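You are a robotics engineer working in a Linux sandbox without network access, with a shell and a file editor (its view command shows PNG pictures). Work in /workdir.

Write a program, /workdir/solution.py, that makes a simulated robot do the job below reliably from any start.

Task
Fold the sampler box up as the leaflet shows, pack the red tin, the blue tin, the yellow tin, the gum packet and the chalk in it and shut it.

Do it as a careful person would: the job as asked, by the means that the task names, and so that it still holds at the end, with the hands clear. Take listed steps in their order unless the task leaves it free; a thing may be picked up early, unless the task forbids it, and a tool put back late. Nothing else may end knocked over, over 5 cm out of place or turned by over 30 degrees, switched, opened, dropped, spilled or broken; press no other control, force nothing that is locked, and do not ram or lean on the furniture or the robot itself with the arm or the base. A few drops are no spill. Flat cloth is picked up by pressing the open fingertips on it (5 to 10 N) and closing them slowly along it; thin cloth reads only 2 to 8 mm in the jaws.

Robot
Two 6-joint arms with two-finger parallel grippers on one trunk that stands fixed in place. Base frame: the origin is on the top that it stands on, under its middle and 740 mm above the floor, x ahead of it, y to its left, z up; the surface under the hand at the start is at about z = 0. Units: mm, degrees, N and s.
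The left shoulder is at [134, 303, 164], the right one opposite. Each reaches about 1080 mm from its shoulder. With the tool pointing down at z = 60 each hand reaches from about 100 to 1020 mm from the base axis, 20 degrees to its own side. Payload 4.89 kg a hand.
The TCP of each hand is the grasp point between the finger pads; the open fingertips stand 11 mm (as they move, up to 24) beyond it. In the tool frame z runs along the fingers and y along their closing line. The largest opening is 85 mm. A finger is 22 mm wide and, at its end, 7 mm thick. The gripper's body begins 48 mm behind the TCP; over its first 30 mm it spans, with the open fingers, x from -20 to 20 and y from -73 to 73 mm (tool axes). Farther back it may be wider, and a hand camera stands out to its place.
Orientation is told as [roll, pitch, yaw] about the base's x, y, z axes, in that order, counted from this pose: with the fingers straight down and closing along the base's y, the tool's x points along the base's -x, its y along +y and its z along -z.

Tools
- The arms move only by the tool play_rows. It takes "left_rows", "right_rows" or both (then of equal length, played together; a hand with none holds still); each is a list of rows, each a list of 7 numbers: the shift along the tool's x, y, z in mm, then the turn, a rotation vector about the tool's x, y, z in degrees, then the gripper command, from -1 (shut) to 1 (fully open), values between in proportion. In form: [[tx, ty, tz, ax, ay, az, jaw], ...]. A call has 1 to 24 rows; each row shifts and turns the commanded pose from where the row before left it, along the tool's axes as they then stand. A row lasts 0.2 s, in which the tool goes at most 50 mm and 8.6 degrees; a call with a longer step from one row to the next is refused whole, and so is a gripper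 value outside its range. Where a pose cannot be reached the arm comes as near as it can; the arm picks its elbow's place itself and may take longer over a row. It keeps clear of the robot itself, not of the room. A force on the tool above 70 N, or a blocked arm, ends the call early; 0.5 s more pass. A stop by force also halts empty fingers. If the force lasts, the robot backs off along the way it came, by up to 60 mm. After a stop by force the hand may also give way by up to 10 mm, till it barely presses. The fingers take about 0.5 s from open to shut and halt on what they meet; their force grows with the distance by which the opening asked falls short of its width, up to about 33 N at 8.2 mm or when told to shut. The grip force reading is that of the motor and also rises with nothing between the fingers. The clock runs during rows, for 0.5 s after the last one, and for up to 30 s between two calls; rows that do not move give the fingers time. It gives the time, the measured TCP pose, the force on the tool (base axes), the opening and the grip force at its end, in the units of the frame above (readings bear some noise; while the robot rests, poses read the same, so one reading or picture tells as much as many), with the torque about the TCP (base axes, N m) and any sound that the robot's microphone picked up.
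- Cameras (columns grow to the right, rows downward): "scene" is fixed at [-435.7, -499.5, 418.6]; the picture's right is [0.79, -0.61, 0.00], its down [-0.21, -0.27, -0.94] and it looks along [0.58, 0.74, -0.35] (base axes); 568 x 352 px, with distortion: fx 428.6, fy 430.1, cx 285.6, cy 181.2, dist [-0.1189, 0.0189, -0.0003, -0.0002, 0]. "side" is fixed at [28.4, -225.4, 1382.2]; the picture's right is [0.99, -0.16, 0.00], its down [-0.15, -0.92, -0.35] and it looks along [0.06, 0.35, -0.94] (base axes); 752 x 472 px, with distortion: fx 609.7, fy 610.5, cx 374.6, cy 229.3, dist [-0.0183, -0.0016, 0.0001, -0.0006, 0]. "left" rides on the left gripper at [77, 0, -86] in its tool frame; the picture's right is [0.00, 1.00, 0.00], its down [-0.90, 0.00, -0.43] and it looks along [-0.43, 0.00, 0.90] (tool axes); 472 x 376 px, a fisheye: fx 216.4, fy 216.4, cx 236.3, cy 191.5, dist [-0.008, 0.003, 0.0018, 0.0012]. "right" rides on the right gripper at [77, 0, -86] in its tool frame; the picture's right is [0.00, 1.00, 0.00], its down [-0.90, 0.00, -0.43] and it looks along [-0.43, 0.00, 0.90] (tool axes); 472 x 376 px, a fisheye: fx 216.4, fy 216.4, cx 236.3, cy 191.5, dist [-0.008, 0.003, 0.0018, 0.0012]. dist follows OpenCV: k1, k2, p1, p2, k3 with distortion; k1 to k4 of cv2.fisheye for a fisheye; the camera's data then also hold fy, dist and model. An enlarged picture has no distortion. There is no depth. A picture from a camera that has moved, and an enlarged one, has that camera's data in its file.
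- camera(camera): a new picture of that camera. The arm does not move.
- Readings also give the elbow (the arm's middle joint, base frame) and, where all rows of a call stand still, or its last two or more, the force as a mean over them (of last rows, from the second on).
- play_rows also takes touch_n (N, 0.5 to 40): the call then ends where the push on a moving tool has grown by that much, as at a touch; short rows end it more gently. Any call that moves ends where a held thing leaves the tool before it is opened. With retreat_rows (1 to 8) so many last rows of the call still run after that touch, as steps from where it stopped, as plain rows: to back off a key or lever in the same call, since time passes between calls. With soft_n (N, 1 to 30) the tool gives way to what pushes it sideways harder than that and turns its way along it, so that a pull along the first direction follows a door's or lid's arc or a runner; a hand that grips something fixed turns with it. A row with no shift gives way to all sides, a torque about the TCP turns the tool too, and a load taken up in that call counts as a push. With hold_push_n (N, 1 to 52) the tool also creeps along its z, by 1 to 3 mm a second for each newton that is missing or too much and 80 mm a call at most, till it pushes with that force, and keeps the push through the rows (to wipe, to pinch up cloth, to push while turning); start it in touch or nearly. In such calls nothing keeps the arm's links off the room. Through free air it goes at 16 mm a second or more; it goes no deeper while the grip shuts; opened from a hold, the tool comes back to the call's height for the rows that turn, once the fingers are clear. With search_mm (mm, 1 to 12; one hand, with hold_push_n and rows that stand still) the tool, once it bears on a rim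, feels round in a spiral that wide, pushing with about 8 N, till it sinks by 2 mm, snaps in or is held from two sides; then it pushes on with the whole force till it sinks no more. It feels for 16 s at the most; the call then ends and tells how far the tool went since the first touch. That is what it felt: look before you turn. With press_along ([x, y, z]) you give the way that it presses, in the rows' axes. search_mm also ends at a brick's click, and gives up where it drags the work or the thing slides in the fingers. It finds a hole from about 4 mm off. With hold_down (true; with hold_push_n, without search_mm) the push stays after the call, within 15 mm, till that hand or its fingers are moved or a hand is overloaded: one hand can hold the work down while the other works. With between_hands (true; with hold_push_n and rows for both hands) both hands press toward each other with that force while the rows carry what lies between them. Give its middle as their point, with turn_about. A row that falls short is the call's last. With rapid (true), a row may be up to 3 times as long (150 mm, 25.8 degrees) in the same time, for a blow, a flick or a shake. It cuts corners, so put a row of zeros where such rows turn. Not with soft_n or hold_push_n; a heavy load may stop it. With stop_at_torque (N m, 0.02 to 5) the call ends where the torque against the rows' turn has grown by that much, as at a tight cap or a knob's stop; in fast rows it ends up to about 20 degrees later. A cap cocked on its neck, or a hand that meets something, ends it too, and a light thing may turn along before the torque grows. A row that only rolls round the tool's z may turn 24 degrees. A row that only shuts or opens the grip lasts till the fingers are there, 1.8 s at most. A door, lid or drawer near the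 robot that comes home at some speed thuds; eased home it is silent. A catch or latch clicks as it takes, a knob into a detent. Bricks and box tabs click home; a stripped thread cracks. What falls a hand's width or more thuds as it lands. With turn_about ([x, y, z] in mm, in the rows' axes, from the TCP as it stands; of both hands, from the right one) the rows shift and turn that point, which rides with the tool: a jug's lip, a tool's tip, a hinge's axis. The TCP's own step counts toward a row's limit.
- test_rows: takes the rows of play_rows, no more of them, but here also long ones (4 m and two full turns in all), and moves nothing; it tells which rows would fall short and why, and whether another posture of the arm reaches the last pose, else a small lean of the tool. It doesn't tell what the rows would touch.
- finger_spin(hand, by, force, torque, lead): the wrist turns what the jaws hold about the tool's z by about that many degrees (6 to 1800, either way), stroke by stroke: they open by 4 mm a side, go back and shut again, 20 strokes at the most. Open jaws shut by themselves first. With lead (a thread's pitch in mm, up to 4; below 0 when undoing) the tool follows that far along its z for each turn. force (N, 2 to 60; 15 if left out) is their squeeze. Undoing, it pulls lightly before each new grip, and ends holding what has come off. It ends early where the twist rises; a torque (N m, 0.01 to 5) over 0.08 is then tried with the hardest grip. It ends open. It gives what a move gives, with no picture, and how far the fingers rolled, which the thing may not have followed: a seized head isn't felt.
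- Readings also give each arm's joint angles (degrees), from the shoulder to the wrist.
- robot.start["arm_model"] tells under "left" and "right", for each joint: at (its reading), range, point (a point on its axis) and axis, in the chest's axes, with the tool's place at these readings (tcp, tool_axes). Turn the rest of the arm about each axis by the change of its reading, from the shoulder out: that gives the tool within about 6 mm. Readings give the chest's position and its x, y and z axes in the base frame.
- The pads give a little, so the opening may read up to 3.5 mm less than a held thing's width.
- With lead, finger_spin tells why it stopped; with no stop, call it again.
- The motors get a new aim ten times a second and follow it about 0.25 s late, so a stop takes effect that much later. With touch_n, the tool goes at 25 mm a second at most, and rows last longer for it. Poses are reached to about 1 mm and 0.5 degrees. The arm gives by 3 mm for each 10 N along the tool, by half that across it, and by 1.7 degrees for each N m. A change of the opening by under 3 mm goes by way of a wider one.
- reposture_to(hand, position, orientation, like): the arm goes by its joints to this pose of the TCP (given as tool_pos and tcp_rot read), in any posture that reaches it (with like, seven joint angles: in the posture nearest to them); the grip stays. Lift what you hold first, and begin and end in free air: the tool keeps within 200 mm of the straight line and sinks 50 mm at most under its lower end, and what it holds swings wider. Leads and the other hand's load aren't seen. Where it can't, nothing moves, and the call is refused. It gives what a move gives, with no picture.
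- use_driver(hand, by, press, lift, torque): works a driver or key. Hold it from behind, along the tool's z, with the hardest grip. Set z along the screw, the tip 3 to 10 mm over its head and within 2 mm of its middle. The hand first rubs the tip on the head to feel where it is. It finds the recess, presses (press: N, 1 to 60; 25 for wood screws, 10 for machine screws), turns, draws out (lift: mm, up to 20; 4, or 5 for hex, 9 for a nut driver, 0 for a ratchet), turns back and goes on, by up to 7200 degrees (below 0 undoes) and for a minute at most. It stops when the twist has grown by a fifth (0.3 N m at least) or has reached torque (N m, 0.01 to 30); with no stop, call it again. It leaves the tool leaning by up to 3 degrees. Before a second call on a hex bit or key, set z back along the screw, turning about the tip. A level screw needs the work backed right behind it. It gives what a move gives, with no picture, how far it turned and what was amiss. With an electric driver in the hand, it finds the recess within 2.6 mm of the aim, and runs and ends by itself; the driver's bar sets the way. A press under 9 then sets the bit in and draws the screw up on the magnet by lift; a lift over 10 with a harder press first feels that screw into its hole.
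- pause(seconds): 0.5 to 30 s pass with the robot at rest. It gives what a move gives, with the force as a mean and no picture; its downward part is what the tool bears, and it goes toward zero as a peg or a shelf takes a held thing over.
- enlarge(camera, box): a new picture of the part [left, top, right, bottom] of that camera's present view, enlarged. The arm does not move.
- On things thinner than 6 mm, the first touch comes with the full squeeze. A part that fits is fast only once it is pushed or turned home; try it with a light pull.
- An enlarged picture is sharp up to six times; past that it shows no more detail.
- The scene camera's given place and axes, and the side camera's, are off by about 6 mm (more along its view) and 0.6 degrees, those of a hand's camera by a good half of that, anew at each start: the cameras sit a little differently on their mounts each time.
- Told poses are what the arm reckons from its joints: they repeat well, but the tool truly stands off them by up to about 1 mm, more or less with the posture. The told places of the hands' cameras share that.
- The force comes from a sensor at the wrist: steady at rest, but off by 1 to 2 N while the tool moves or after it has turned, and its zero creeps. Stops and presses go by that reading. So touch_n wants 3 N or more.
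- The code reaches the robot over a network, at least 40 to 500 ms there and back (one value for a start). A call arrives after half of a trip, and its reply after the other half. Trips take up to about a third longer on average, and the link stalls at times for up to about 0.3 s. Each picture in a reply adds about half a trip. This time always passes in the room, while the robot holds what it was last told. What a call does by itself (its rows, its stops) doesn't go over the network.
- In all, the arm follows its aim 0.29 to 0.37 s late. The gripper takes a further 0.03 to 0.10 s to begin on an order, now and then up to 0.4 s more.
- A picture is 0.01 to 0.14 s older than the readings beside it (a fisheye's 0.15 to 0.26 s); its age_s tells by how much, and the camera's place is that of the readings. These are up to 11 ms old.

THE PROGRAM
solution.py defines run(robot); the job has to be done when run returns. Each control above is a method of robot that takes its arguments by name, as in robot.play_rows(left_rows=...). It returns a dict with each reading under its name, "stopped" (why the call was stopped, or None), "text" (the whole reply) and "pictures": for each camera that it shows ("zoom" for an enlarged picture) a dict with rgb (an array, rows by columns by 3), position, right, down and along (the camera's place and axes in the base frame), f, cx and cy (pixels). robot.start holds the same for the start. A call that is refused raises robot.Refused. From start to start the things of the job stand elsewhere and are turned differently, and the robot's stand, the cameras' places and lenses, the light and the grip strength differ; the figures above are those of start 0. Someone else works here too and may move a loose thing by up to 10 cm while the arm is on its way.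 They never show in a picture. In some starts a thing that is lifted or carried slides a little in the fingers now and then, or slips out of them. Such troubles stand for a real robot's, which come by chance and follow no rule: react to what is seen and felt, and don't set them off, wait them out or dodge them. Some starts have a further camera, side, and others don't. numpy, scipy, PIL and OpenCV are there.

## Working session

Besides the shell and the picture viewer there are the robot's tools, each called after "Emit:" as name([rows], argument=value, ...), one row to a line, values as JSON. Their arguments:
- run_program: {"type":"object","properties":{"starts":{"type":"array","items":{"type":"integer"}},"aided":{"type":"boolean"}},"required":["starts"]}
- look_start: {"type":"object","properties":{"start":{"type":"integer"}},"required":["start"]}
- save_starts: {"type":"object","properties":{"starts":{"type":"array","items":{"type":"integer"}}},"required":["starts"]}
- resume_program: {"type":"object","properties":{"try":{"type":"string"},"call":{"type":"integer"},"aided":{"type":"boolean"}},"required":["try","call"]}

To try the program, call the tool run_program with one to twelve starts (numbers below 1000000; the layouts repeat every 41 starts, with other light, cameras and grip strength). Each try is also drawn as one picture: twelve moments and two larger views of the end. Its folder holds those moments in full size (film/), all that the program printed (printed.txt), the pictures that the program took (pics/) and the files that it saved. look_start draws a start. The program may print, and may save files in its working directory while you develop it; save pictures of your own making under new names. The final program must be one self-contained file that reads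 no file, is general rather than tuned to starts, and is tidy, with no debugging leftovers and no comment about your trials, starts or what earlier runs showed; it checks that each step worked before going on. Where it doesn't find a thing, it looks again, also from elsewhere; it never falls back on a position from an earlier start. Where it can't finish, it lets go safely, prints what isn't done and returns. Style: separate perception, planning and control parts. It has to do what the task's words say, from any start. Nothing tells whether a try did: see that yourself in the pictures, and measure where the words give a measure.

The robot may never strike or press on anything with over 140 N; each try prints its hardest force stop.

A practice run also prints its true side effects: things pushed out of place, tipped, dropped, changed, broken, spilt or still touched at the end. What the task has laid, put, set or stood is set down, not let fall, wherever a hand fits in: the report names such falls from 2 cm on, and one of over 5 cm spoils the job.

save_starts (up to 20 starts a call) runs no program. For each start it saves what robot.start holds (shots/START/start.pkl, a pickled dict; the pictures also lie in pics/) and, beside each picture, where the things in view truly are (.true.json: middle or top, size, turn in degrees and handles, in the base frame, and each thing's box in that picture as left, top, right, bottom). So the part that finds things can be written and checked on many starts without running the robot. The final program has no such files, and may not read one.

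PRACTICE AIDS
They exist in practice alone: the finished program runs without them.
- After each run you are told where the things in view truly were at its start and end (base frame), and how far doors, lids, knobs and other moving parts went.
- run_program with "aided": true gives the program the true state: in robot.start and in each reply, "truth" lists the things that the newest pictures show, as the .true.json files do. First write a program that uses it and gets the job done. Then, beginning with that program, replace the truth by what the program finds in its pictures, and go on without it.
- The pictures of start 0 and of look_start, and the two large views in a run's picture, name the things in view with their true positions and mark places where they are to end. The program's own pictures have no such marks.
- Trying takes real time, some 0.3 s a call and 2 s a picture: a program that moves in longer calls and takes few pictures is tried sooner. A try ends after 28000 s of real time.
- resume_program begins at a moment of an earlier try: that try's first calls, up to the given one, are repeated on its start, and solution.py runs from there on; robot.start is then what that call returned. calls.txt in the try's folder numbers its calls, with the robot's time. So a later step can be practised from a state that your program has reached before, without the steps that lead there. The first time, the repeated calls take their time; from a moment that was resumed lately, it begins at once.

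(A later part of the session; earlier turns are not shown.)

```bash
cd /workdir && cat src/c_plan.py src/c_strokes.py
```

```text
# ----------------------------------------------------------------------------
# Planning: the arms as capsules, and ways through free air
# ----------------------------------------------------------------------------

SHOULDER = {"left": np.array([60.0, 420, 164]), "right": np.array([60.0, -420, 164])}
MIRROR = {"left": -1, "right": 1}
JOINT_RANGE = np.array([[-170, 170], [-95, 112], [2, 159], [-66, 273], [15, 165], [-175, 175]])
MM_PER_DEGREE = np.array([3, 3, 7, 3, 3, 2])
# Foot, shoulder, upper arm, elbow, forearm, three wrist links, knuckles, two fingers, camera.
LINK_RADIUS = np.array([85, 85, 80, 55, 38, 40, 40, 40, 18, 13, 13, 20.0])
MAST = np.array([[[0, 0, 0], [0, 0, 40]], [[-85, 0, 85], [45, 0, 85]], [[0, 0, 90], [-220, 0, 1000]]], float)
MAST_RADIUS = np.array([55, 27, 21.0])
# Where the hands wait: clear of each other, with both cameras on the work.
STANDBY = {"left": tip_at([-130, 230, 235], tool_axes(270)), "right": tip_at([180, 170, 235], tool_axes(90))}
ASIDE = {"left": tip_at([-250, 230, 235], tool_axes(270, 15, 180)), "right": tip_at([280, 60, 260], tool_axes(90))}


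def stack(poses):
    return Pose(*(np.array(part, float) for part in zip(*poses)))


def joints(hand, pose):
    """Inverse kinematics (elbow up) of one pose or of a stack of poses."""
    side, z = MIRROR[hand], pose.R[..., 2]
    wrist = pose.p - 242 * z - SHOULDER[hand]
    swing = np.arctan2(wrist[..., 1], wrist[..., 0])
    swing = swing - side * np.arcsin(np.minimum(134 / np.hypot(wrist[..., 0], wrist[..., 1]), 1))
    out = np.stack([np.cos(swing), np.sin(swing), 0 * swing], -1)
    pitch = np.arctan2(dot(z, out), z[..., 2]) - np.pi / 2
    stub = out * np.sin(pitch)[..., None] + Z * np.cos(pitch)[..., None]
    far, high = dot(wrist - 100 * stub, out), (wrist - 100 * stub)[..., 2]
    elbow = np.arccos(np.clip((far ** 2 + high ** 2 - 425 ** 2 - 392 ** 2) / (2 * 425 * 392), -1, 1))
    lift = np.arctan2(far, high) - np.arctan2(392 * np.sin(elbow), 425 + 392 * np.cos(elbow))
    bend = np.arccos(np.clip(side * dot(z, np.cross(Z, out)), -1, 1))
    roll = side * np.arctan2(dot(pose.R[..., 0], np.cross(stub, z)), -dot(pose.R[..., 0], stub))
    q = wrap(np.degrees(np.stack([side * swing, lift, elbow, lift + elbow + np.pi / 2 - pitch, bend, roll], -1)))
    q[..., 3] = wrap(q[..., 3] - 103) + 103
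    return q


def links(hand, q, gap=0):
    """Forward kinematics: the tool's pose and the end points of the links' capsules."""
    side, origin = MIRROR[hand], SHOULDER[hand]
    swing, lift, elbow, nod, bend, roll = np.radians(np.moveaxis(q, -1, 0))[..., None]
    out = X * np.cos(swing) + side * Y * np.sin(swing)
    across = side * np.cross(Z, out)
    upper, fore, stub, ahead = (out * np.sin(a) + Z * np.cos(a) for a in
                                (lift, lift + elbow, lift + elbow - nod + np.pi / 2, lift + elbow - nod + np.pi))
    shoulder, knee = origin + 138 * across, origin + 7 * across + 425 * upper
    wrist1 = knee + 392 * fore
    wrist2 = wrist1 + 127 * across
    wrist3 = wrist2 + 100 * stub
    z = across * np.cos(bend) + ahead * np.sin(bend)
    x = np.cross(stub, z) * np.sin(side * roll) - stub * np.cos(roll)
    y = np.cross(z, x)
    tcp, half = wrist3 + 242 * z, np.asarray(gap)[..., None] / 2
    ends = [(origin - 130 * Z + 0 * x, origin + 20 * Z + 0 * x), (shoulder - 100 * across, shoulder + 20 * across),
            (shoulder, shoulder + 400 * upper), (knee + 20 * across, knee + 140 * across), (knee + 10 * fore, wrist1),
            (wrist1 - 20 * across, wrist1 + 120 * across), (wrist2 - 20 * stub, wrist3), (wrist3 - 20 * z, tcp - 100 * z),
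            (tcp - (48 + 0.15 * half) * y - 66 * z, tcp + (48 + 0.15 * half) * y - 66 * z),
            (tcp + (half + 14) * y - 24 * z, tcp + (half + 3) * y + 12 * z),
            (tcp - (half + 14) * y - 24 * z, tcp - (half + 3) * y + 12 * z),
            (tcp + 40 * x - 115 * z, tcp + 82 * x - 98 * z)]
    return Pose(tcp, np.stack([x, y, z], -1), gap), np.stack([np.stack(pair, -2) for pair in ends], -3)


def between_arms(first, second):
    return least_gap(first, LINK_RADIUS, second, LINK_RADIUS)


def leeway(hand, q, gap=0):
    """How far one arm is from its joints' ends, itself, the mast and the table; and its capsules."""
    body, r = links(hand, q, gap)[1], LINK_RADIUS
    bulk = [5, 6, 7, 11]
    margins = [
        (np.minimum(q - JOINT_RANGE[:, 0], JOINT_RANGE[:, 1] - q) * MM_PER_DEGREE).min(-1),
        least_gap(body[..., :3, :, :], r[:3], body[..., 5:, :, :], r[5:]),
        least_gap(body[..., 4:5, :, :], r[4:5], body[..., 8:, :, :], r[8:]),
        least_gap(body[..., 2:, :, :], r[2:], MAST, MAST_RADIUS),
        (body[..., 2].min(-1) - r)[..., bulk].min(-1),
    ]
    return np.min(margins, 0), body


def free_way(hand, start, goal, other, apart, hurdles=None):
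    """Poses that take a hand from start to goal clear of everything, or None."""
    other_body = links(OTHER[hand], joints(OTHER[hand], other), other.gap)[1]
    gap = max(start.gap, goal.gap)

    def room(q):
        margin, body = leeway(hand, q, gap)
        margin = np.minimum(margin, between_arms(body, other_body))
        x, y, z = np.moveaxis(body[..., 4:, :, :], -1, 0)
        over_things = z + 28 - np.where((y > -110) & ((y < 480) | (x > 240)), 65, 170)
        off_leaflet = np.maximum(0.82 * (345 + 0.7 * z - x), z - 265)
        margin = np.minimum(margin, (np.minimum(over_things, off_leaflet).min(-1) - LINK_RADIUS[4:]).min(-1))
        if hurdles is not None:
            margin = np.minimum(margin, least_gap(body[..., 4:, :, :], LINK_RADIUS[4:], hurdles, np.zeros(len(hurdles))))
        return margin

    ends = joints(hand, stack([start, goal]))
    at_ends = room(ends)
    if between_arms(links(hand, ends[1], goal.gap)[1], other_body) < apart:
        return None

    def passable(q):
        near = np.abs(q[:, None] - ends).max(-1)
        return room(q) >= np.minimum(28, (at_ends - 4 + 0.4 * near).min(-1))

    def line(a, b, stride):
        return np.linspace(a, b, int(np.abs(b - a).max() / stride) + 2)

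    chance = np.random.RandomState(0)
    for count in (0, 40, 160):
        spread = np.array([25, 15, 20, 25, 25, 30]) * chance.uniform(0.1, 0.6 + count / 100, (count, 1))
        vias = ends[0] + chance.rand(count, 1) * (ends[1] - ends[0]) + chance.randn(count, 6) * spread
        nodes = np.vstack([ends, vias[passable(vias)]]) if count else ends
        length = np.linalg.norm((nodes[:, None] - nodes) * [2, 2, 2, 1, 1, 0.7], axis=-1)
        queue, reached = [(0, 0, [0])], set()
        while queue:
            _, gone, way = heapq.heappop(queue)
            if way[-1] in reached or (len(way) > 1 and not passable(line(*nodes[way[-2:]], 2.5)).all()):
                continue
            if way[-1] == 1:
                q = np.vstack([line(nodes[a], nodes[b], 0.5)[1:] for a, b in zip(way, way[1:])])
                return thinned(start, links(hand, q, goal.gap)[0]) + [goal]
            reached.add(way[-1])
            for node in set(range(len(nodes))) - reached:
                farther = gone + length[way[-1], node]
                heapq.heappush(queue, (farther + 1.5 * length[node, 1], farther, way + [node]))
    return None


def thinned(start, dense):
    """Of a dense stack of poses, those that lie about one row apart."""
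    kept = [start]
    for p, axes in zip(dense.p, dense.R):
        if np.linalg.norm(p - kept[-1].p) > 34 or np.trace(kept[-1].R.T @ axes) < 1 + 2 * cos(6.8):
            kept.append(Pose(p, axes, dense.gap))
    return kept[1:]


def roomiest(place, hand, strokes, holds=None):
    """Choose among strokes of one hand, and holds of the other, given in the box's frame.

    Earlier ones are preferred while they have ample room. Gives the room and the indices.
    """
    ample = 35
    work = stack([stack([s[i] for i in np.linspace(0, len(s) - 1, 7).astype(int)]) for s in strokes])
    work_room, work_body = leeway(hand, joints(hand, place.pose(work)), work.gap)
    work_room = np.minimum(work_room.min(1), ample)
    if holds is None:
        return work_room.max(), work_room.argmax(), None
    hold = stack([stack(h) for h in holds])
    hold_room, hold_body = leeway(OTHER[hand], joints(OTHER[hand], place.pose(hold)), hold.gap)
    hold_room = np.minimum(hold_room.min(1), ample)
    best, promise = (-np.inf, 0, 0), work_room.copy()
    for _ in range(10):
        i = promise.argmax()
        rivals = np.flatnonzero(hold_room > best[0])
        if work_room[i] <= best[0] or not len(rivals):
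            break
        room = between_arms(work_body[i][:, None], hold_body[rivals, -1][None]).min(0)
        room = np.minimum(np.minimum(room, hold_room[rivals]), work_room[i])
        if room.max() > best[0]:
            best = (room.max(), i, rivals[room.argmax()])
            promise = np.minimum(work_room, between_arms(work_body, hold_body[best[2], -1]).min(1))
        work_room[i] = -np.inf
        promise[work_room <= best[0]] = -np.inf
    return best


def clear_of_walls(box, hand, holds):
    """Those holds in which the hand does not lean on a panel that stands."""
    standing = [name for name, ring in corners(box.angles).items() if ring[:, 2].max() > 15]
    if not standing:
        return holds
    walls = box.place.point(skeleton(box.angles, standing))
    body = links(hand, joints(hand, box.place.pose(stack([hold[-1] for hold in holds]))))[1]
    room = least_gap(body[:, 7:], LINK_RADIUS[7:], walls, np.zeros(len(walls)))
    return [hold for hold, margin in zip(holds, room) if margin >= min(10, room.max())]


def best_alone(strokes):
    """The roomiest of some strokes of the right hand, given in the base frame, while the left one is aside."""
    return strokes[roomiest(Place(0, 0, 0), "right", strokes, [[ASIDE["left"]]])[1]]


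def box_room(points, things):
    """How far points of the box are from the left arm's foot, the mast and the board under the things."""
    along = MAST[:, 1] - MAST[:, 0]
    offset = points[..., None, :] - MAST[:, 0]
    offset -= along * np.clip(dot(offset, along) / dot(along, along), 0, 1)[..., None]
    mast = (np.linalg.norm(offset, axis=-1) - MAST_RADIUS).min(-1)
    foot = np.linalg.norm((points - SHOULDER["left"])[..., :2], axis=-1) - 108
    board = [np.linalg.norm((points - thing)[..., :2], axis=-1) - 48 for thing in things]
    return np.min([mast, foot] + board, 0).min(-1)


def raised_points(angles):
    edges = skeleton(angles, PANELS)
    points = np.linspace(edges[:, 0], edges[:, 1], 4, endpoint=False).reshape(-1, 3)
    return points[points[:, 2] > CARD]


SPOTS = np.stack(np.meshgrid(np.arange(-70, 126, 5.0), np.arange(130, 256, 5.0), 0), -1).reshape(-1, 3)


def box_route(box, goal, things):
    """Places through which the box slides and turns to `goal`, with as much room as may be."""
    points = raised_points(box.angles)
    yaws = np.linspace(box.place.yaw, goal.yaw, max(int(abs(goal.yaw - box.place.yaw) / 3), 8))[1:-1]
    stride = ((SPOTS[:, None] - SPOTS) ** 2).sum(-1)
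    cost, came_from = ((SPOTS - box.place.point([0, 0, 0])) ** 2).sum(-1), []
    for yaw in yaws:
        cost = cost + 25 * np.maximum(12 - box_room(SPOTS[:, None] + Place(0, 0, yaw).along(points), things), 0) ** 2
        if yaw != yaws[-1]:
            came_from.append((cost + stride).argmin(1))
            cost = (cost + stride).min(1)
    way = [(cost + ((SPOTS - goal.point([0, 0, 0])) ** 2).sum(-1)).argmin()]
    for earlier in came_from[::-1]:
        way.insert(0, earlier[way[0]])
    return [Place(*SPOTS[i, :2], yaw) for i, yaw in zip(way, yaws)] + [goal]


def place_for_first_side(place, edge, things):
    """The nearest place, at the blank's own turn, where its first side and the finger that lifts it have room."""
    sweep = np.vstack([raised_points({("side", 1): angle}) for angle in (15, 50, 90, 120, 148)] + [[[160, 0, 5]]])
    room = np.minimum(box_room(SPOTS[:, None] + place.along(sweep), things), SPOTS[:, 0] - edge - 30)
    way = np.linalg.norm(SPOTS - place.point([0, 0, 0]), axis=-1)
    worth = np.minimum(room, 14) - 0.02 * way - 0.1 * np.maximum(SPOTS[:, 0] - 50, 0)
    return Place(*SPOTS[worth.argmax(), :2], place.yaw)


def viewpoints(hand, target):
    """Poses from which a hand's camera sees the target from several sides and heights."""
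    toward = {"left": 200, "right": 0}[hand]
    poses = [tip_at(target + out * bearing(toward) + height * Z, tool_axes(toward + yaw, lean, toward))
             for yaw, height, out, lean in ((0, 220, 90, 20), (45, 115, 60, 25), (110, 125, 50, 20), (180, 220, 40, 15))]
    return [pose for pose in poses if leeway(hand, joints(hand, pose))[0] > 20]


def lookouts(spots, place):
    """Poses of the right hand from which to look at some spots, then all over the table and into the box."""
    spots = list(spots) + [(300, y, 0) for y in (200, 400, 550, 30)] + [place.point([0, 0, 0]), (200, 350, 0), (200, 50, 0)]
    for spot in spots:
        poses = [tip_at(np.array([min(spot[0], 300), spot[1] - 30 - 4 * lean, 170]), tool_axes(90, lean, 270), WIDEST)
                 for lean in (0, 15, 30, 42)]
        yield poses[np.argmax(np.minimum(leeway("right", joints("right", stack(poses)), WIDEST)[0], 30))]


# ----------------------------------------------------------------------------
# Planning: the strokes that fold the card, in the box's frame
# ----------------------------------------------------------------------------

HOVER = 75
# The end of the shut fingers, in tool axes from the middle of their tips.
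FINGER_CORNERS = np.array([[x * HALF_FINGER, y * half, z] for x in (1, -1) for y in (1, -1)
                           for half, z in ((6.5, 0), (12.5, -6))])


class Crease(namedtuple("Crease", "u v out width juts", defaults=[False])):
    """A level crease: where it is worked, its panel's bearing and width, and whether that juts over the table's edge."""

    def point(self, radius, angle, under=0):
        """A point at `radius` from the crease, `under` behind the middle of the panel raised by `angle`."""
        return (np.array([self.u, self.v, CARD / 2]) + (radius * cos(angle) + under * sin(angle)) * bearing(self.out)
                + (radius * sin(angle) - under * cos(angle)) * Z)


SIDES = {s: Crease(81.3 * s, -30, 90 - 90 * s, 47.7) for s in (1, -1)}
WINGS = {s: Crease(77.4 * s, -236, 90 - 90 * s, 37.6, True) for s in (1, -1)}
FLAP = Crease(0, -283.1, 270, 37.9, True)
FRONT = Crease(0, 81.8, 90, 100.2)
BACK = Crease(0, -81.8, 270, 201.3)


def holds_at(points, leans=(0, 15, 30, 40)):
    """Ways to press on the card with the shut fingers: each a pose above it and one in touch."""
    holds = []
    for lean, point, toward, flip in itertools.product(leans, points, range(0, 360, 20), (0, 180)):
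        if flip == 0 or lean == 15:
            touch = tip_at([*point, 3], tool_axes(toward + flip, lean, toward), x=bool(lean) * -cos(flip) * HALF_FINGER)
            holds.append([shifted(touch, HOVER * Z), touch])
    return holds


def lifting_course(crease, start, end):
    """Where the edge of a finger goes that bears on a panel's edge, takes it up and pushes it on to `end`."""
    points, drop = [], 6 if crease.juts else min(start / 3, 6)
    for angle in np.linspace(start, end, int((end - start) * crease.width / 230) + 2):
        bite = np.interp(angle, [0, 20, 55, 80], [5.5, 8.5, 9, 11])
        points.append(crease.point(crease.width - bite, angle, 1.5) - np.interp(angle, [30, 80], [drop + 0.5, 0]) * Z)
    beside = points[0] + 14 * bearing(crease.out)
    return [beside + (max(HOVER, beside[2] + 30) - beside[2]) * Z, beside] + points


def lifting_strokes(crease, start, end, tilts):
    """The ways to go that course with the side of the shut fingers."""
    strokes = []
    for tilt, flip in itertools.product(tilts, (180, 0)):
        axes = turn(bearing(crease.out), tilt) @ tool_axes(crease.out + flip)
        strokes.append([tip_at(point + 6 * abs(sin(tilt)) * (not crease.juts) * Z, axes, x=cos(flip) * HALF_FINGER)
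                        for point in lifting_course(crease, start, end)])
    return strokes


def ear_strokes(side, end, start, angle):
    """The shut fingers sweep an ear round its upright crease, at its foot so that the side wall does not tip."""
    strokes = []
    for lean, aside, flip in itertools.product((15, 22, 30, 8), (15, 30, 0, 45, -15), (0, 180)):
        if flip and lean > 15:
            continue
        toward = end * (90 - side * aside)
        axes, poses = tool_axes(toward + flip, lean, toward), []
        outline = FINGER_CORNERS @ axes.T
        foot = np.array([side * 81.3, end * 78.3, 6 - outline[:, 2].min()])
        for a in np.linspace(min(start, 0) - 25, angle, 19):
            along, face = np.array([-side * sin(a), end * cos(a), 0]), np.array([side * cos(a), end * sin(a), 0])
            poses.append(tip_at(foot + 41 * along + (1.5 - (outline @ face).min()) * face, axes))
        strokes.append([shifted(poses[0], 65 * Z + 8 * side * X)] + poses)
    return strokes


def on_inner_wall(radius, angle):
    """A point on the outer face of the inner wall, rolled by `angle` over the top of the upright front wall."""
    return np.array([0, 81.8 - 5.9 * sin(angle / 2) - radius * sin(angle) + 1.5 * cos(angle),
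                     50.4 + 5.9 * cos(angle / 2) + radius * cos(angle) + 1.5 * sin(angle)])


def front_stroke(start):
    """Raise the front wall by the edge of the inner wall, then lay the inner wall over."""
    points = lifting_course(FRONT, start, 90) + [on_inner_wall(np.interp(a, [0, 72], [34, 41]), a) for a in range(12, 73, 10)]
    leans = np.interp(range(-len(points), 0), [-29, -3], [0, 18])
    return [tip_at(point, tool_axes(270, lean, 90), x=-HALF_FINGER) for point, lean in zip(points, leans)]


def straddling_stroke():
    """From the end of the front stroke: turn the jaws across the wall, go down over it and pinch it flat."""
    top = on_inner_wall(41, 85)[2]
    course = ((48, top, 0), (68, top, 42), (67, 47, 40), (66, 42, 37), (68, 34, 32), (71, 24, 26),
              (73, 16, 23), (75, 13, 20), (77, 12, 14), (78.8, 12, 0), (78.8, 12, 0))
    return [tip_at([0, 52, top], tool_axes(270))] + [tip_at([0, v, z], tool_axes(180), gap) for v, z, gap in course]


def dragging_touches():
    return [tip_at([u, 0, CARD], tool_axes(yaw), WIDEST) for u in (40, 70, 100, 115) for yaw in (180, 0)]


def side_grips():
    return [tip_at([82.5, v, 24], tool_axes(yaw, lean, 90), 34)
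            for lean in (0, 10, 17, 23, 28) for v in (0, 25, 45) for yaw in (90, 270)]


def front_grips():
    return [tip_at([u, 78.8, 24], tool_axes(yaw), 34) for u in (0, 30, 50) for yaw in (180, 0)]


def packing_strokes(kind, sighting, place):
    """Ways to take a thing and set it in its slot: above it, on it, above the slot, in the slot.

    A hand that leans reaches farther; the thing stays level, for the lean is about the jaws' closing line.
    """
    strokes = []
    turns = (90, 75, 105) if kind.length == kind.width else (wrap(sighting.yaw - 90, 180) + 90,)
    for lean, yaw, flip in itertools.product((0, 10, 20, 30, 38, 45), turns, (0, 180)):
        if 42 * sin(lean) / cos(lean) + 20 / cos(lean) > 76 - kind.slot[0]:
            continue
        grip = tip_at([9 * sin(lean), 0, 4 + HALF_FINGER * sin(lean)], tool_axes(flip, lean, 180), kind.width)
        take = shifted(Place(0, 0, yaw).pose(grip), sighting.foot)
        put = place.pose(shifted(Place(0, 0, 180).pose(grip), [*kind.slot, CARD]))
        strokes.append([shifted(take, 70 * Z), take, shifted(put, 70 * Z), put])
    return strokes


def on_lid(back, lid, along, inward, u=0):
    """A point `along` the lid from its crease and `inward` of it, for these angles of back wall and lid."""
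    return np.array([u, -81.8 - 48.8 * cos(back) - along * cos(back + lid) + inward * sin(back + lid),
                     1.5 + 48.8 * sin(back) + along * sin(back + lid) + inward * cos(back + lid)])


def raising_strokes():
    """A slanting finger gets under the lid where it juts over the table's edge, and raises it with the back wall."""
    strokes = []
    for last, toward in itertools.product((35, 45, 55), (270, 285, 300)):
        course = [(BACK.point(176, a), np.interp(a, [0, 90], [60, last])) for a in range(-12, 91, 6)]
        course += [(on_lid(90, a, 127, -1.5), last) for a in range(6, 37, 6)]
        poses = [tip_at(point, tool_axes(toward, lean, toward), x=HALF_FINGER) for point, lean in course]
        strokes.append([shifted(poses[0], 130 * Z - 50 * Y), shifted(poses[0], -50 * Y)] + poses)
    return strokes


def raising_holds():
    """Pressing on the floor so far forward that the flap does not meet the hand."""
    touch = tip_at([0, 36, CARD], tool_axes(270, 28, 90), x=HALF_FINGER)
    return [[shifted(touch, HOVER * Z), touch]]


def tucking_angles(back, lid):
    """Angles of back wall and lid until the wings are well inside.

    The lid's crease is bent from the outset, for then the push goes down and the box does not slide.
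    """
    knots = np.array([(back, lid), (back + 4, 36), (70, 37), (90, 38), (90, 54), (90, 69)])
    return np.vstack([knots[0]] + [np.linspace(a, b, 4)[1:] for a, b in zip(knots, knots[1:])])


def tucking_strokes(side, back, lid, wing):
    """The long edge of a fingertip bears on a wing's edge, presses it in past square and takes the lid down by it."""
    def beside(fold, off):
        return on_lid(back, lid, 108, 37.6 * sin(fold) - 12, side * (78.9 + 37.6 * cos(fold) + off))

    course = [beside(wing, 10)] + [beside(fold, 0) for fold in np.linspace(wing, 90, 4)]
    course += [on_lid(*angles, 108, 25, side * 73) for angles in tucking_angles(back, lid)]
    strokes = []
    for lean, pitch, spin in itertools.product((50, 58, 44), (-10, 5, -25), (90, 270)):
        axes = turn(-X, pitch) @ turn(Y, side * lean) @ tool_axes(spin)
        outline = FINGER_CORNERS @ axes.T
        lead = outline[(side * outline[:, 0] + 0.1 * outline[:, 1]).argmin()]
        strokes.append([tip_at(point - lead, axes) for point in course])
    return strokes


def shutting_strokes(lid):
    """A fingertip on top of the lid takes it down from this angle."""
    course = [on_lid(90, angle, 118, -1.5, 10) for angle in np.linspace(lid - 8, 88, 14)]
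    return [[tip_at(point, tool_axes(yaw, 15, 0), x=-cos(yaw) * HALF_FINGER) for point in [course[0] + 50 * Z] + course]
            for yaw in (0, 180)]
```

```bash
cd /workdir && cat src/d_ctrl.py src/dbg.py src/main.py opts.py
```

```text
# ----------------------------------------------------------------------------
# Control
# ----------------------------------------------------------------------------

class Arms:
    """Moves the hands along poses in the base frame and keeps track of what they were told."""

    def __init__(self, robot):
        self.robot = robot
        self.reading = robot.start
        self.aim = {hand: self.measured(hand) for hand in HANDS}
        self.tare = {hand: np.zeros(3) for hand in HANDS}
        self.hurdles = None
        self.sounds = ""

    def call(self, control, **arguments):
        try:
            reply = getattr(self.robot, control)(**arguments)
        except self.robot.Refused as refusal:
            raise Trouble(f"{control} was refused: {refusal}")
        self.reading = {**self.reading, **reply}
        self.sounds += str(reply.get("heard") or "")
        return reply

    def measured(self, hand):
        axes = Rotation.from_euler("xyz", self.reading[hand + "_tcp_rot"], degrees=True).as_matrix() @ FINGERS_DOWN
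        return Pose(np.array(self.reading[hand + "_tool_pos"], float), axes,
                    min(self.reading[hand + "_finger_gap"], WIDEST))

    def force(self, hand):
        return np.array(self.reading[hand + "_ft_force"]) - self.tare[hand]

    def rebase(self, hand):
        self.aim[hand] = self.measured(hand)._replace(gap=self.aim[hand].gap)

    def rows(self, stations, step, swing):
        """Yield (a row for each hand, their poses after it, the number of stations passed)."""
        here = dict(self.aim)
        for done, goals in enumerate(stations):
            moves = {hand: np.r_[goal.p - here[hand].p,
                                 Rotation.from_matrix(here[hand].R.T @ goal.R).as_rotvec(degrees=True),
                                 goal.gap - here[hand].gap] for hand, goal in goals.items()}
            count = 1 + int(max(max(np.linalg.norm(m[:3]) / step, np.linalg.norm(m[3:6]) / swing) for m in moves.values()))
            for i in range(count):
                row = {}
                for hand, move in moves.items():
                    (p, axes, gap), part = here[hand], move / count
                    row[hand] = np.r_[axes.T @ part[:3], part[3:6], np.clip(2 * (gap + part[6]) / WIDEST - 1, -1, 1)].tolist()
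                    here[hand] = Pose(p + part[:3], axes @ turn(part[3:6], 1), gap + part[6])
                yield row, dict(here), done + (i == count - 1)

    def together(self, courses, step=46, swing=8.4, guard=None):
        """Take the hands through their poses side by side, `step` mm and `swing` degrees a row at the most.

        With `guard` the move is given up where the push grows by that much.
        """
        stations = [dict(zip(courses, poses)) for poses in zip(*courses.values())]
        while stations:
            rows, passed, done = zip(*itertools.islice(self.rows(stations, step, swing), 24))
            self.call("play_rows", **{hand + "_rows": [row[hand] for row in rows] for hand in courses},
                      **({"touch_n": guard} if guard else {}))
            off = [max(np.linalg.norm(self.measured(hand).p - poses[hand].p) for hand in courses) for poses in passed]
            stopped = self.reading["stopped"] or (off[-1] > 25 and "the aim was not reached")
            if not stopped:
                self.aim, stations = passed[-1], stations[done[-1]:]
                continue
            for hand in courses:
                self.rebase(hand)
            if "left the tool" not in stopped:
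                raise Trouble("a move was stopped: " + stopped)
            stations = stations[done[np.argmin(off)]:]

    def follow(self, hand, poses, step=46, swing=8.4, guard=None):
        self.together({hand: poses}, step, swing, guard)

    def approach(self, hand, pose):
        """Go warily to a pose just short of touch, take out what is left of the way, and zero the force there."""
        self.follow(hand, [pose], 20, guard=12)
        for _ in range(3):
            if np.linalg.norm(self.measured(hand).p - pose.p) < 0.4:
                break
            self.rebase(hand)
            self.follow(hand, [pose])
        self.wait(0.5)
        self.tare[hand] = np.array(self.reading[hand + "_ft_force"])

    def shift(self, hand, by, step=46):
        self.follow(hand, [shifted(self.aim[hand], by)], step)

    def jaws(self, hand, gap):
        self.follow(hand, [self.aim[hand]._replace(gap=gap)] * 2)

    def wait(self, seconds):
        self.call("pause", seconds=seconds)

    def press(self, hand, direction, newtons, reach):
        """Advance until the hand pushes with that force. Tells whether it did within `reach`."""
        gone = 0
        while gone < reach:
            missing = newtons + self.force(hand) @ direction
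            if missing < 0.15 * newtons:
                return True
            stride = np.clip(missing / 4.5, 0.7, 7)
            self.shift(hand, direction * stride, 3)
            gone += stride
        return False

    def bring(self, **goals):
        """Take the hands through free air to their goals; a hand that is in the way steps aside first."""
        plans = [[(hand, goals[hand]) for hand in order] for order in itertools.permutations(goals)]
        for refuge, hand in itertools.product((STANDBY, ASIDE), HANDS):
            plans.append([(hand, refuge[hand]._replace(gap=self.aim[hand].gap))]
                         + [(h, goals[h]) for h in (OTHER[hand], hand) if h in goals])
        for apart, plan in itertools.product((28, 18, 8), plans):
            at, ways = dict(self.aim), []
            for hand, goal in plan:
                ways.append(free_way(hand, at[hand], goal, at[OTHER[hand]], apart, self.hurdles))
                if ways[-1] is None:
                    break
                at[hand] = goal
            else:
                for (hand, _), way in zip(plan, ways):
                    self.rebase(hand)
                    self.follow(hand, way)
                return
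        raise Trouble("there is no free way for the hands")


class Eyes:
    """Takes pictures with the hands' cameras and keeps what is known of their mounts."""

    def __init__(self, arms):
        self.arms = arms
        self.mounts = {hand: np.zeros(6) for hand in HANDS}

    def look(self, hands=HANDS):
        self.arms.wait(0.5)
        poses = {hand: self.arms.measured(hand) for hand in HANDS}
        bodies = {hand: links(hand, joints(hand, pose), pose.gap)[1] for hand, pose in poses.items()}
        return [View(hand, self.arms.call("camera", camera=hand)["pictures"][hand], self.mounts[hand],
                     (np.vstack([bodies[hand][:-1], bodies[OTHER[hand]], MAST]),
                      np.r_[LINK_RADIUS[:-1], LINK_RADIUS, MAST_RADIUS])) for hand in hands]




# ---- debugging harness
import builtins, time, pickle, traceback
np.set_printoptions(suppress=True,precision=1,linewidth=200)
LOG=[]; REC=[]; G={'shown':{}}
def log(*a):
    if LOG: builtins.print(G['spy'].n,*a,file=open('log.txt','a'))
    else: builtins.print(G['spy'].n,*a)
def print(*a):
    log('PRINT',*a); G['prints']=G.get('prints',0)+1
    if LOG and G['prints']>MAXFAIL: raise SystemError('enough')
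KEY={'front wall':'front','wall top':'top','inner wall':'inner','back wall':'back','lid':'lid','lid flap':'flap'}
for w_,s_ in(('left',1),('right',-1)): KEY.update({w_+' side':('side',s_),w_+' lid wing':('wing',s_),w_+' front ear':('ear',s_,1),w_+' back ear':('ear',s_,-1)})
def short(k): return k if isinstance(k,str) else k[0][0]+''.join('+-'[i<0] for i in k[1:])
class Spy:
    def __init__(s,r): s.r=r; s.start=r.start; s.Refused=r.Refused; s.A={}; s.n=0; s.T={}; s.items=[]; s.place=None; s.note(r.start); s.box()
    def note(s,r):
        for t in r.get('truth') or []:
            n=t['name']
            if n=='sampler box': s.T['base']=t
            elif n[12:] in KEY: s.T[KEY[n[12:]]]=t; s.A[KEY[n[12:]]]=t['now']
            elif n in('tin','chalk','gum packet'): s.items.append(t)
    def box(s):
        if 'base' in s.T: t=s.T['base']; s.place=Place(*t['centre'][:2],wrap(t['yaw']-180)); s.tilt=t['tilt']
        if s.place is None: return None
        F=frames(s.A); K=[k for k in s.T if k!='base' and (isinstance(k,str) or k[0]=='side')]
        L=[F[PANELS[k].parent][0]@[*PANELS[k].hinge,1.5]+F[PANELS[k].parent][1] for k in K]; W=[s.T[k]['pivot'] for k in K]
        if 'base' in s.T: L.append([0,0,1.5]); W.append(s.T['base']['centre'])
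        if len(L)>1: s.place=Place(*optimize.least_squares(lambda x:np.r_[(Place(*x).point(L)-W)[:,:2].ravel(),(x[2]-s.place.yaw)*('base' in s.T)],s.place).x)
        return Box(s.place,{k:v for k,v in s.A.items() if abs(v)>2})
    def __getattr__(s,k):
        def f(**kw):
            r=getattr(s.r,k)(**kw); s.n+=1; s.last=r
            if k=='camera': s.note(r); r['pictures'][kw['camera']]['n']=s.n
            elif k=='play_rows':
                s.T={}; s.items=[]
                if r.get('stopped') or r.get('heard'): log('  !!',str(r.get('stopped'))[:150],r.get('heard'),[np.array(r[h+'_ft_force']) for h in HANDS if h+'_rows' in kw])
            return r
        return f
def record(tag,views,**kw):
    REC.append(dict(tag=tag,n=G['spy'].n,views=[(v.hand,v.picture.get('n'),v.mount,v.blockers) for v in views],**{k:(tuple(v[0]),v[1]) if isinstance(v,Box) else v for k,v in kw.items()}))
def diff(est,true):
    if est is None: return 'NONE'
    if true is None: return str(np.array(est.place))+' '+' '.join(f'{short(k)}={v:.0f}' for k,v in est.angles.items())
    new={k:v for k,v in true.angles.items() if abs(v-G.setdefault('shown',{}).get(k,0))>2.5}; G['shown'].update(new)
    bad={k:est.angles.get(k,0)-true.angles.get(k,0) for k in PANELS}
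    return f"{np.array(true.place)} "+' '.join(f'{short(k)}={v:.0f}' for k,v in new.items())+f" | err {np.array(est.place)-true.place} "+' '.join(f'{short(k)}:{v:.0f}' for k,v in bad.items() if abs(v)>3)
_relocate=relocate
def relocate(box,views,edge,ranges):
    true=G['spy'].box(); t=time.process_time(); j=G['job']
    record('survey',views,prior=box,edge=edge,ranges=ranges,true=true,things={k:tuple(v) for k,v in j.things.items()})
    if TRUTH: log('S',diff(box,true)); return Box(true.place,{**{k:0 for k in box.angles},**true.angles})
    try: est=_relocate(box,views,edge,ranges)
    except Trouble: log('S LOST',diff(box,true)); raise
    log('S',diff(est,true),f'{time.process_time()-t:.0f}s'); return est
def hook(cls,name):
    def deco(f):
        old=getattr(cls,name); setattr(cls,name,lambda *a,**k:f(old,*a,**k))
    return deco
@hook(Eyes,'look')
def _(old,s,*a): G['views']=old(s,*a); return G['views']
@hook(Job,'__init__')
def _(old,s,robot):
    old(s,robot); G['job']=s
    if STATE:
        s.edge=STATE['edge']; s.box=Box(Place(*STATE['box'][0]),STATE['box'][1]); s.believe(); s.eyes.mounts={h:np.array(m) for h,m in STATE['mounts'].items()}
        s.things={k:Sighting(np.array(v[0]),v[1]) for k,v in STATE['things'].items()}; robot.n=STATE['n']; robot.A=dict(s.box.angles); robot.place=s.box.place
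        if s.box.angles.get('inner',0)>80: s.arms.sounds='click'
@hook(Job,'steps')
def _(old,s):
    def w(n,f): return n,lambda:(log('STEP',n,'t=%.0f'%s.arms.reading['clock']),f())
    return [w(*x) for x in old(s)[FIRST:LAST]]
@hook(Job,'glance')
def _(old,s):
    try: old(s)
    except Trouble:
        log('  GLANCE says moved',G['spy'].box() and round(G['spy'].place.offset(s.box.place)))
        if not TRUTH: raise
    finally: true=G['spy'].box(); record('glance',G['views'],prior=s.box,true=true)
    if TRUTH and true.place.offset(s.box.place)>8: raise Trouble('truth: moved')
@hook(Job,'find_blank')
def _(old,s):
    V=[]; look=s.eyes.look; s.eyes.look=lambda *a:(lambda v:(V.extend(v),v)[1])(look(*a))
    try: old(s)
    finally: del s.eyes.look; true=G['spy'].box(); record('blank',V,true=true)
    log('BLANK',diff(s.box,true),'edge',s.edge,*s.eyes.mounts.values())
    if TRUTH: s.box=true
_find=find_thing
def find_thing(view,kind,place):
    r=_find(view,kind,place); name=[k for k in THINGS if THINGS[k] is kind][0]; C=[t for t in G['spy'].items if t['name'] in name]
    ring=np.array([15*bearing(a)+9*Z for a in range(0,360,20)]); true=None
    for t in C:
        if 'tin' not in name or view.at(np.float32(kind.colour(view)),ring+t['centre']).mean()>.25: true=Sighting(np.array([*t['centre'][:2],t['foot_top_z'][0]],float),t['yaw'])
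    record('thing',[view],name=name,place=tuple(place),item=true and tuple(true),found=r and tuple(r),prior=G['job'].box)
    if r and true:
        e=np.r_[r.foot-true.foot,wrap(r.yaw-true.yaw,180)*('tin' not in name)]
        if np.abs(e).max()>4 and not TRUTH: log('  thing',name,r.foot,'err',e)
    return true if TRUTH else r
@hook(Arms,'press')
def _(old,s,hand,d,n,reach):
    p=s.aim[hand].p; r=old(s,hand,d,n,reach)
    if VERBOSE or not r: log('   press',hand[0],n,'went %.1f'%np.linalg.norm(s.aim[hand].p-p),'F',s.force(hand),r)
    return r
_roomiest=roomiest
def roomiest(*a):
    r=_roomiest(*a)
    if r[0]<18: log('   room',a[1],round(r[0]))
    return r
def say(h,tag=''):
    arms=G['job'].arms; place=G['job'].box.place; m=arms.measured(h); B=turn(Z,place.yaw)
    log('  ',tag,h[0],'tip',place.local(m.p+m.R[:,2]*tip_reach(m.gap)),'err',(m.p-arms.aim[h].p)@B,'F',arms.force(h)@B,'gap',m.gap)
def tru(cams=HANDS):
    for c in cams: G['spy'].camera(camera=c)
    b=G['spy'].box(); log('  T',diff(b,b).split('|')[0])
_run=run
def run(robot):
    LOG.append(1); G['spy']=spy=Spy(robot); t=time.time()
    try: _run(spy)
    except SystemError: pass
    except Exception: log(traceback.format_exc()[-900:])
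    log('END t=%.0f real %.0f'%(G['job'].arms.reading['clock'],time.time()-t)); pickle.dump(REC,open('rec.pkl','wb'))
TRUTH = 1
FIRST = 0
LAST = 99
VERBOSE = 0
STATE = {'n': 323, 'edge': -100.0, 'box': [[10.348, 186.777, -96.156], {('ear', 1, -1): 84.2, ('ear', -1, 1): 84.5, ('side', 1): 78.9, ('side', -1): 80.2, ('ear', -1, -1): 84.3, ('ear', 1, 1): 83.9}], 'mounts': {'left': [-1.702, 1.179, -2.171, -0.029, -0.197, -0.291], 'right': [-0.98, -3.09, 2.042, 0.339, -0.019, -0.03]}, 'things': {'red tin': [[295.0, 479.0, 9.0], -111.0], 'blue tin': [[288.0, 409.0, 9.0], -96.0], 'yellow tin': [[280.0, 340.0, 9.0], -81.0], 'gum packet': [[272.0, 263.0, 9.0], -96.0], 'chalk': [[264.0, 181.0, 9.0], -96.0]}}
MAXFAIL = 3
EXP = 1
def exp(j,arms):
    h='right'; place=j.box.place; sp=G['spy']
    for k in HANDS: arms.aim[k]=arms.aim[k]._replace(gap=0)
    def T():
        sp.camera(camera='right'); A=sp.A; sp.box(); tip=corners(A)['tab',1][2]; say(h,f"{A['front']} {A['top']} {A['inner']} tab {tip[1:]} tilt {sp.tilt}")
    S=straddling_stroke()
    arms.follow(h,[place.pose(p) for p in S[:8]],4); T()
    for v,z,g in((73,9,24),(75,10,20),(77,11,14),(78.8,12,0),(78.8,12,0),(78.8,8,0),(78.8,5,0),(78.8,2,0),(78.8,-1,0),(78.8,-3,0),(78.8,0,3),(78.8,1,6),(78.8,5,10),(78.8,6,20)):
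        arms.follow(h,[place.pose(tip_at([0,v,z],tool_axes(180),g))],4); T()

Job.steps=lambda s:[('exp',lambda:exp(s,s.arms))]
import sys,pickle,glob,numpy as np
o=dict(TRUTH='0',FIRST='0',LAST='99',VERBOSE='0',STATE='None',MAXFAIL='3'); o.update(a.split('=') for a in sys.argv[1:])
def plain(x):
    if isinstance(x,dict): return {k:plain(v) for k,v in x.items()}
    if isinstance(x,(list,tuple,np.ndarray)): return [plain(v) for v in x]
    return x if isinstance(x,int) else round(float(x),3)
if 'R' in o:
    r,n=o.pop('R').split(':'); R=[x for x in pickle.load(open('/workdir/runs/'+r+'/rec.pkl','rb')) if x['tag']=='survey' and x['n']<=int(n)][-1]
    o['STATE']=repr(plain(dict(n=int(n),edge=R['edge'],box=R['true'] or R['est'],mounts={v[0]:v[2] for v in R['views']},things=R['things'])))
for k,v in o.items(): print(k,'=',v)
if o.get('EXP'): print(open('/workdir/exp.py').read()); print("Job.steps=lambda s:[('exp',lambda:exp(s,s.arms))]")
```

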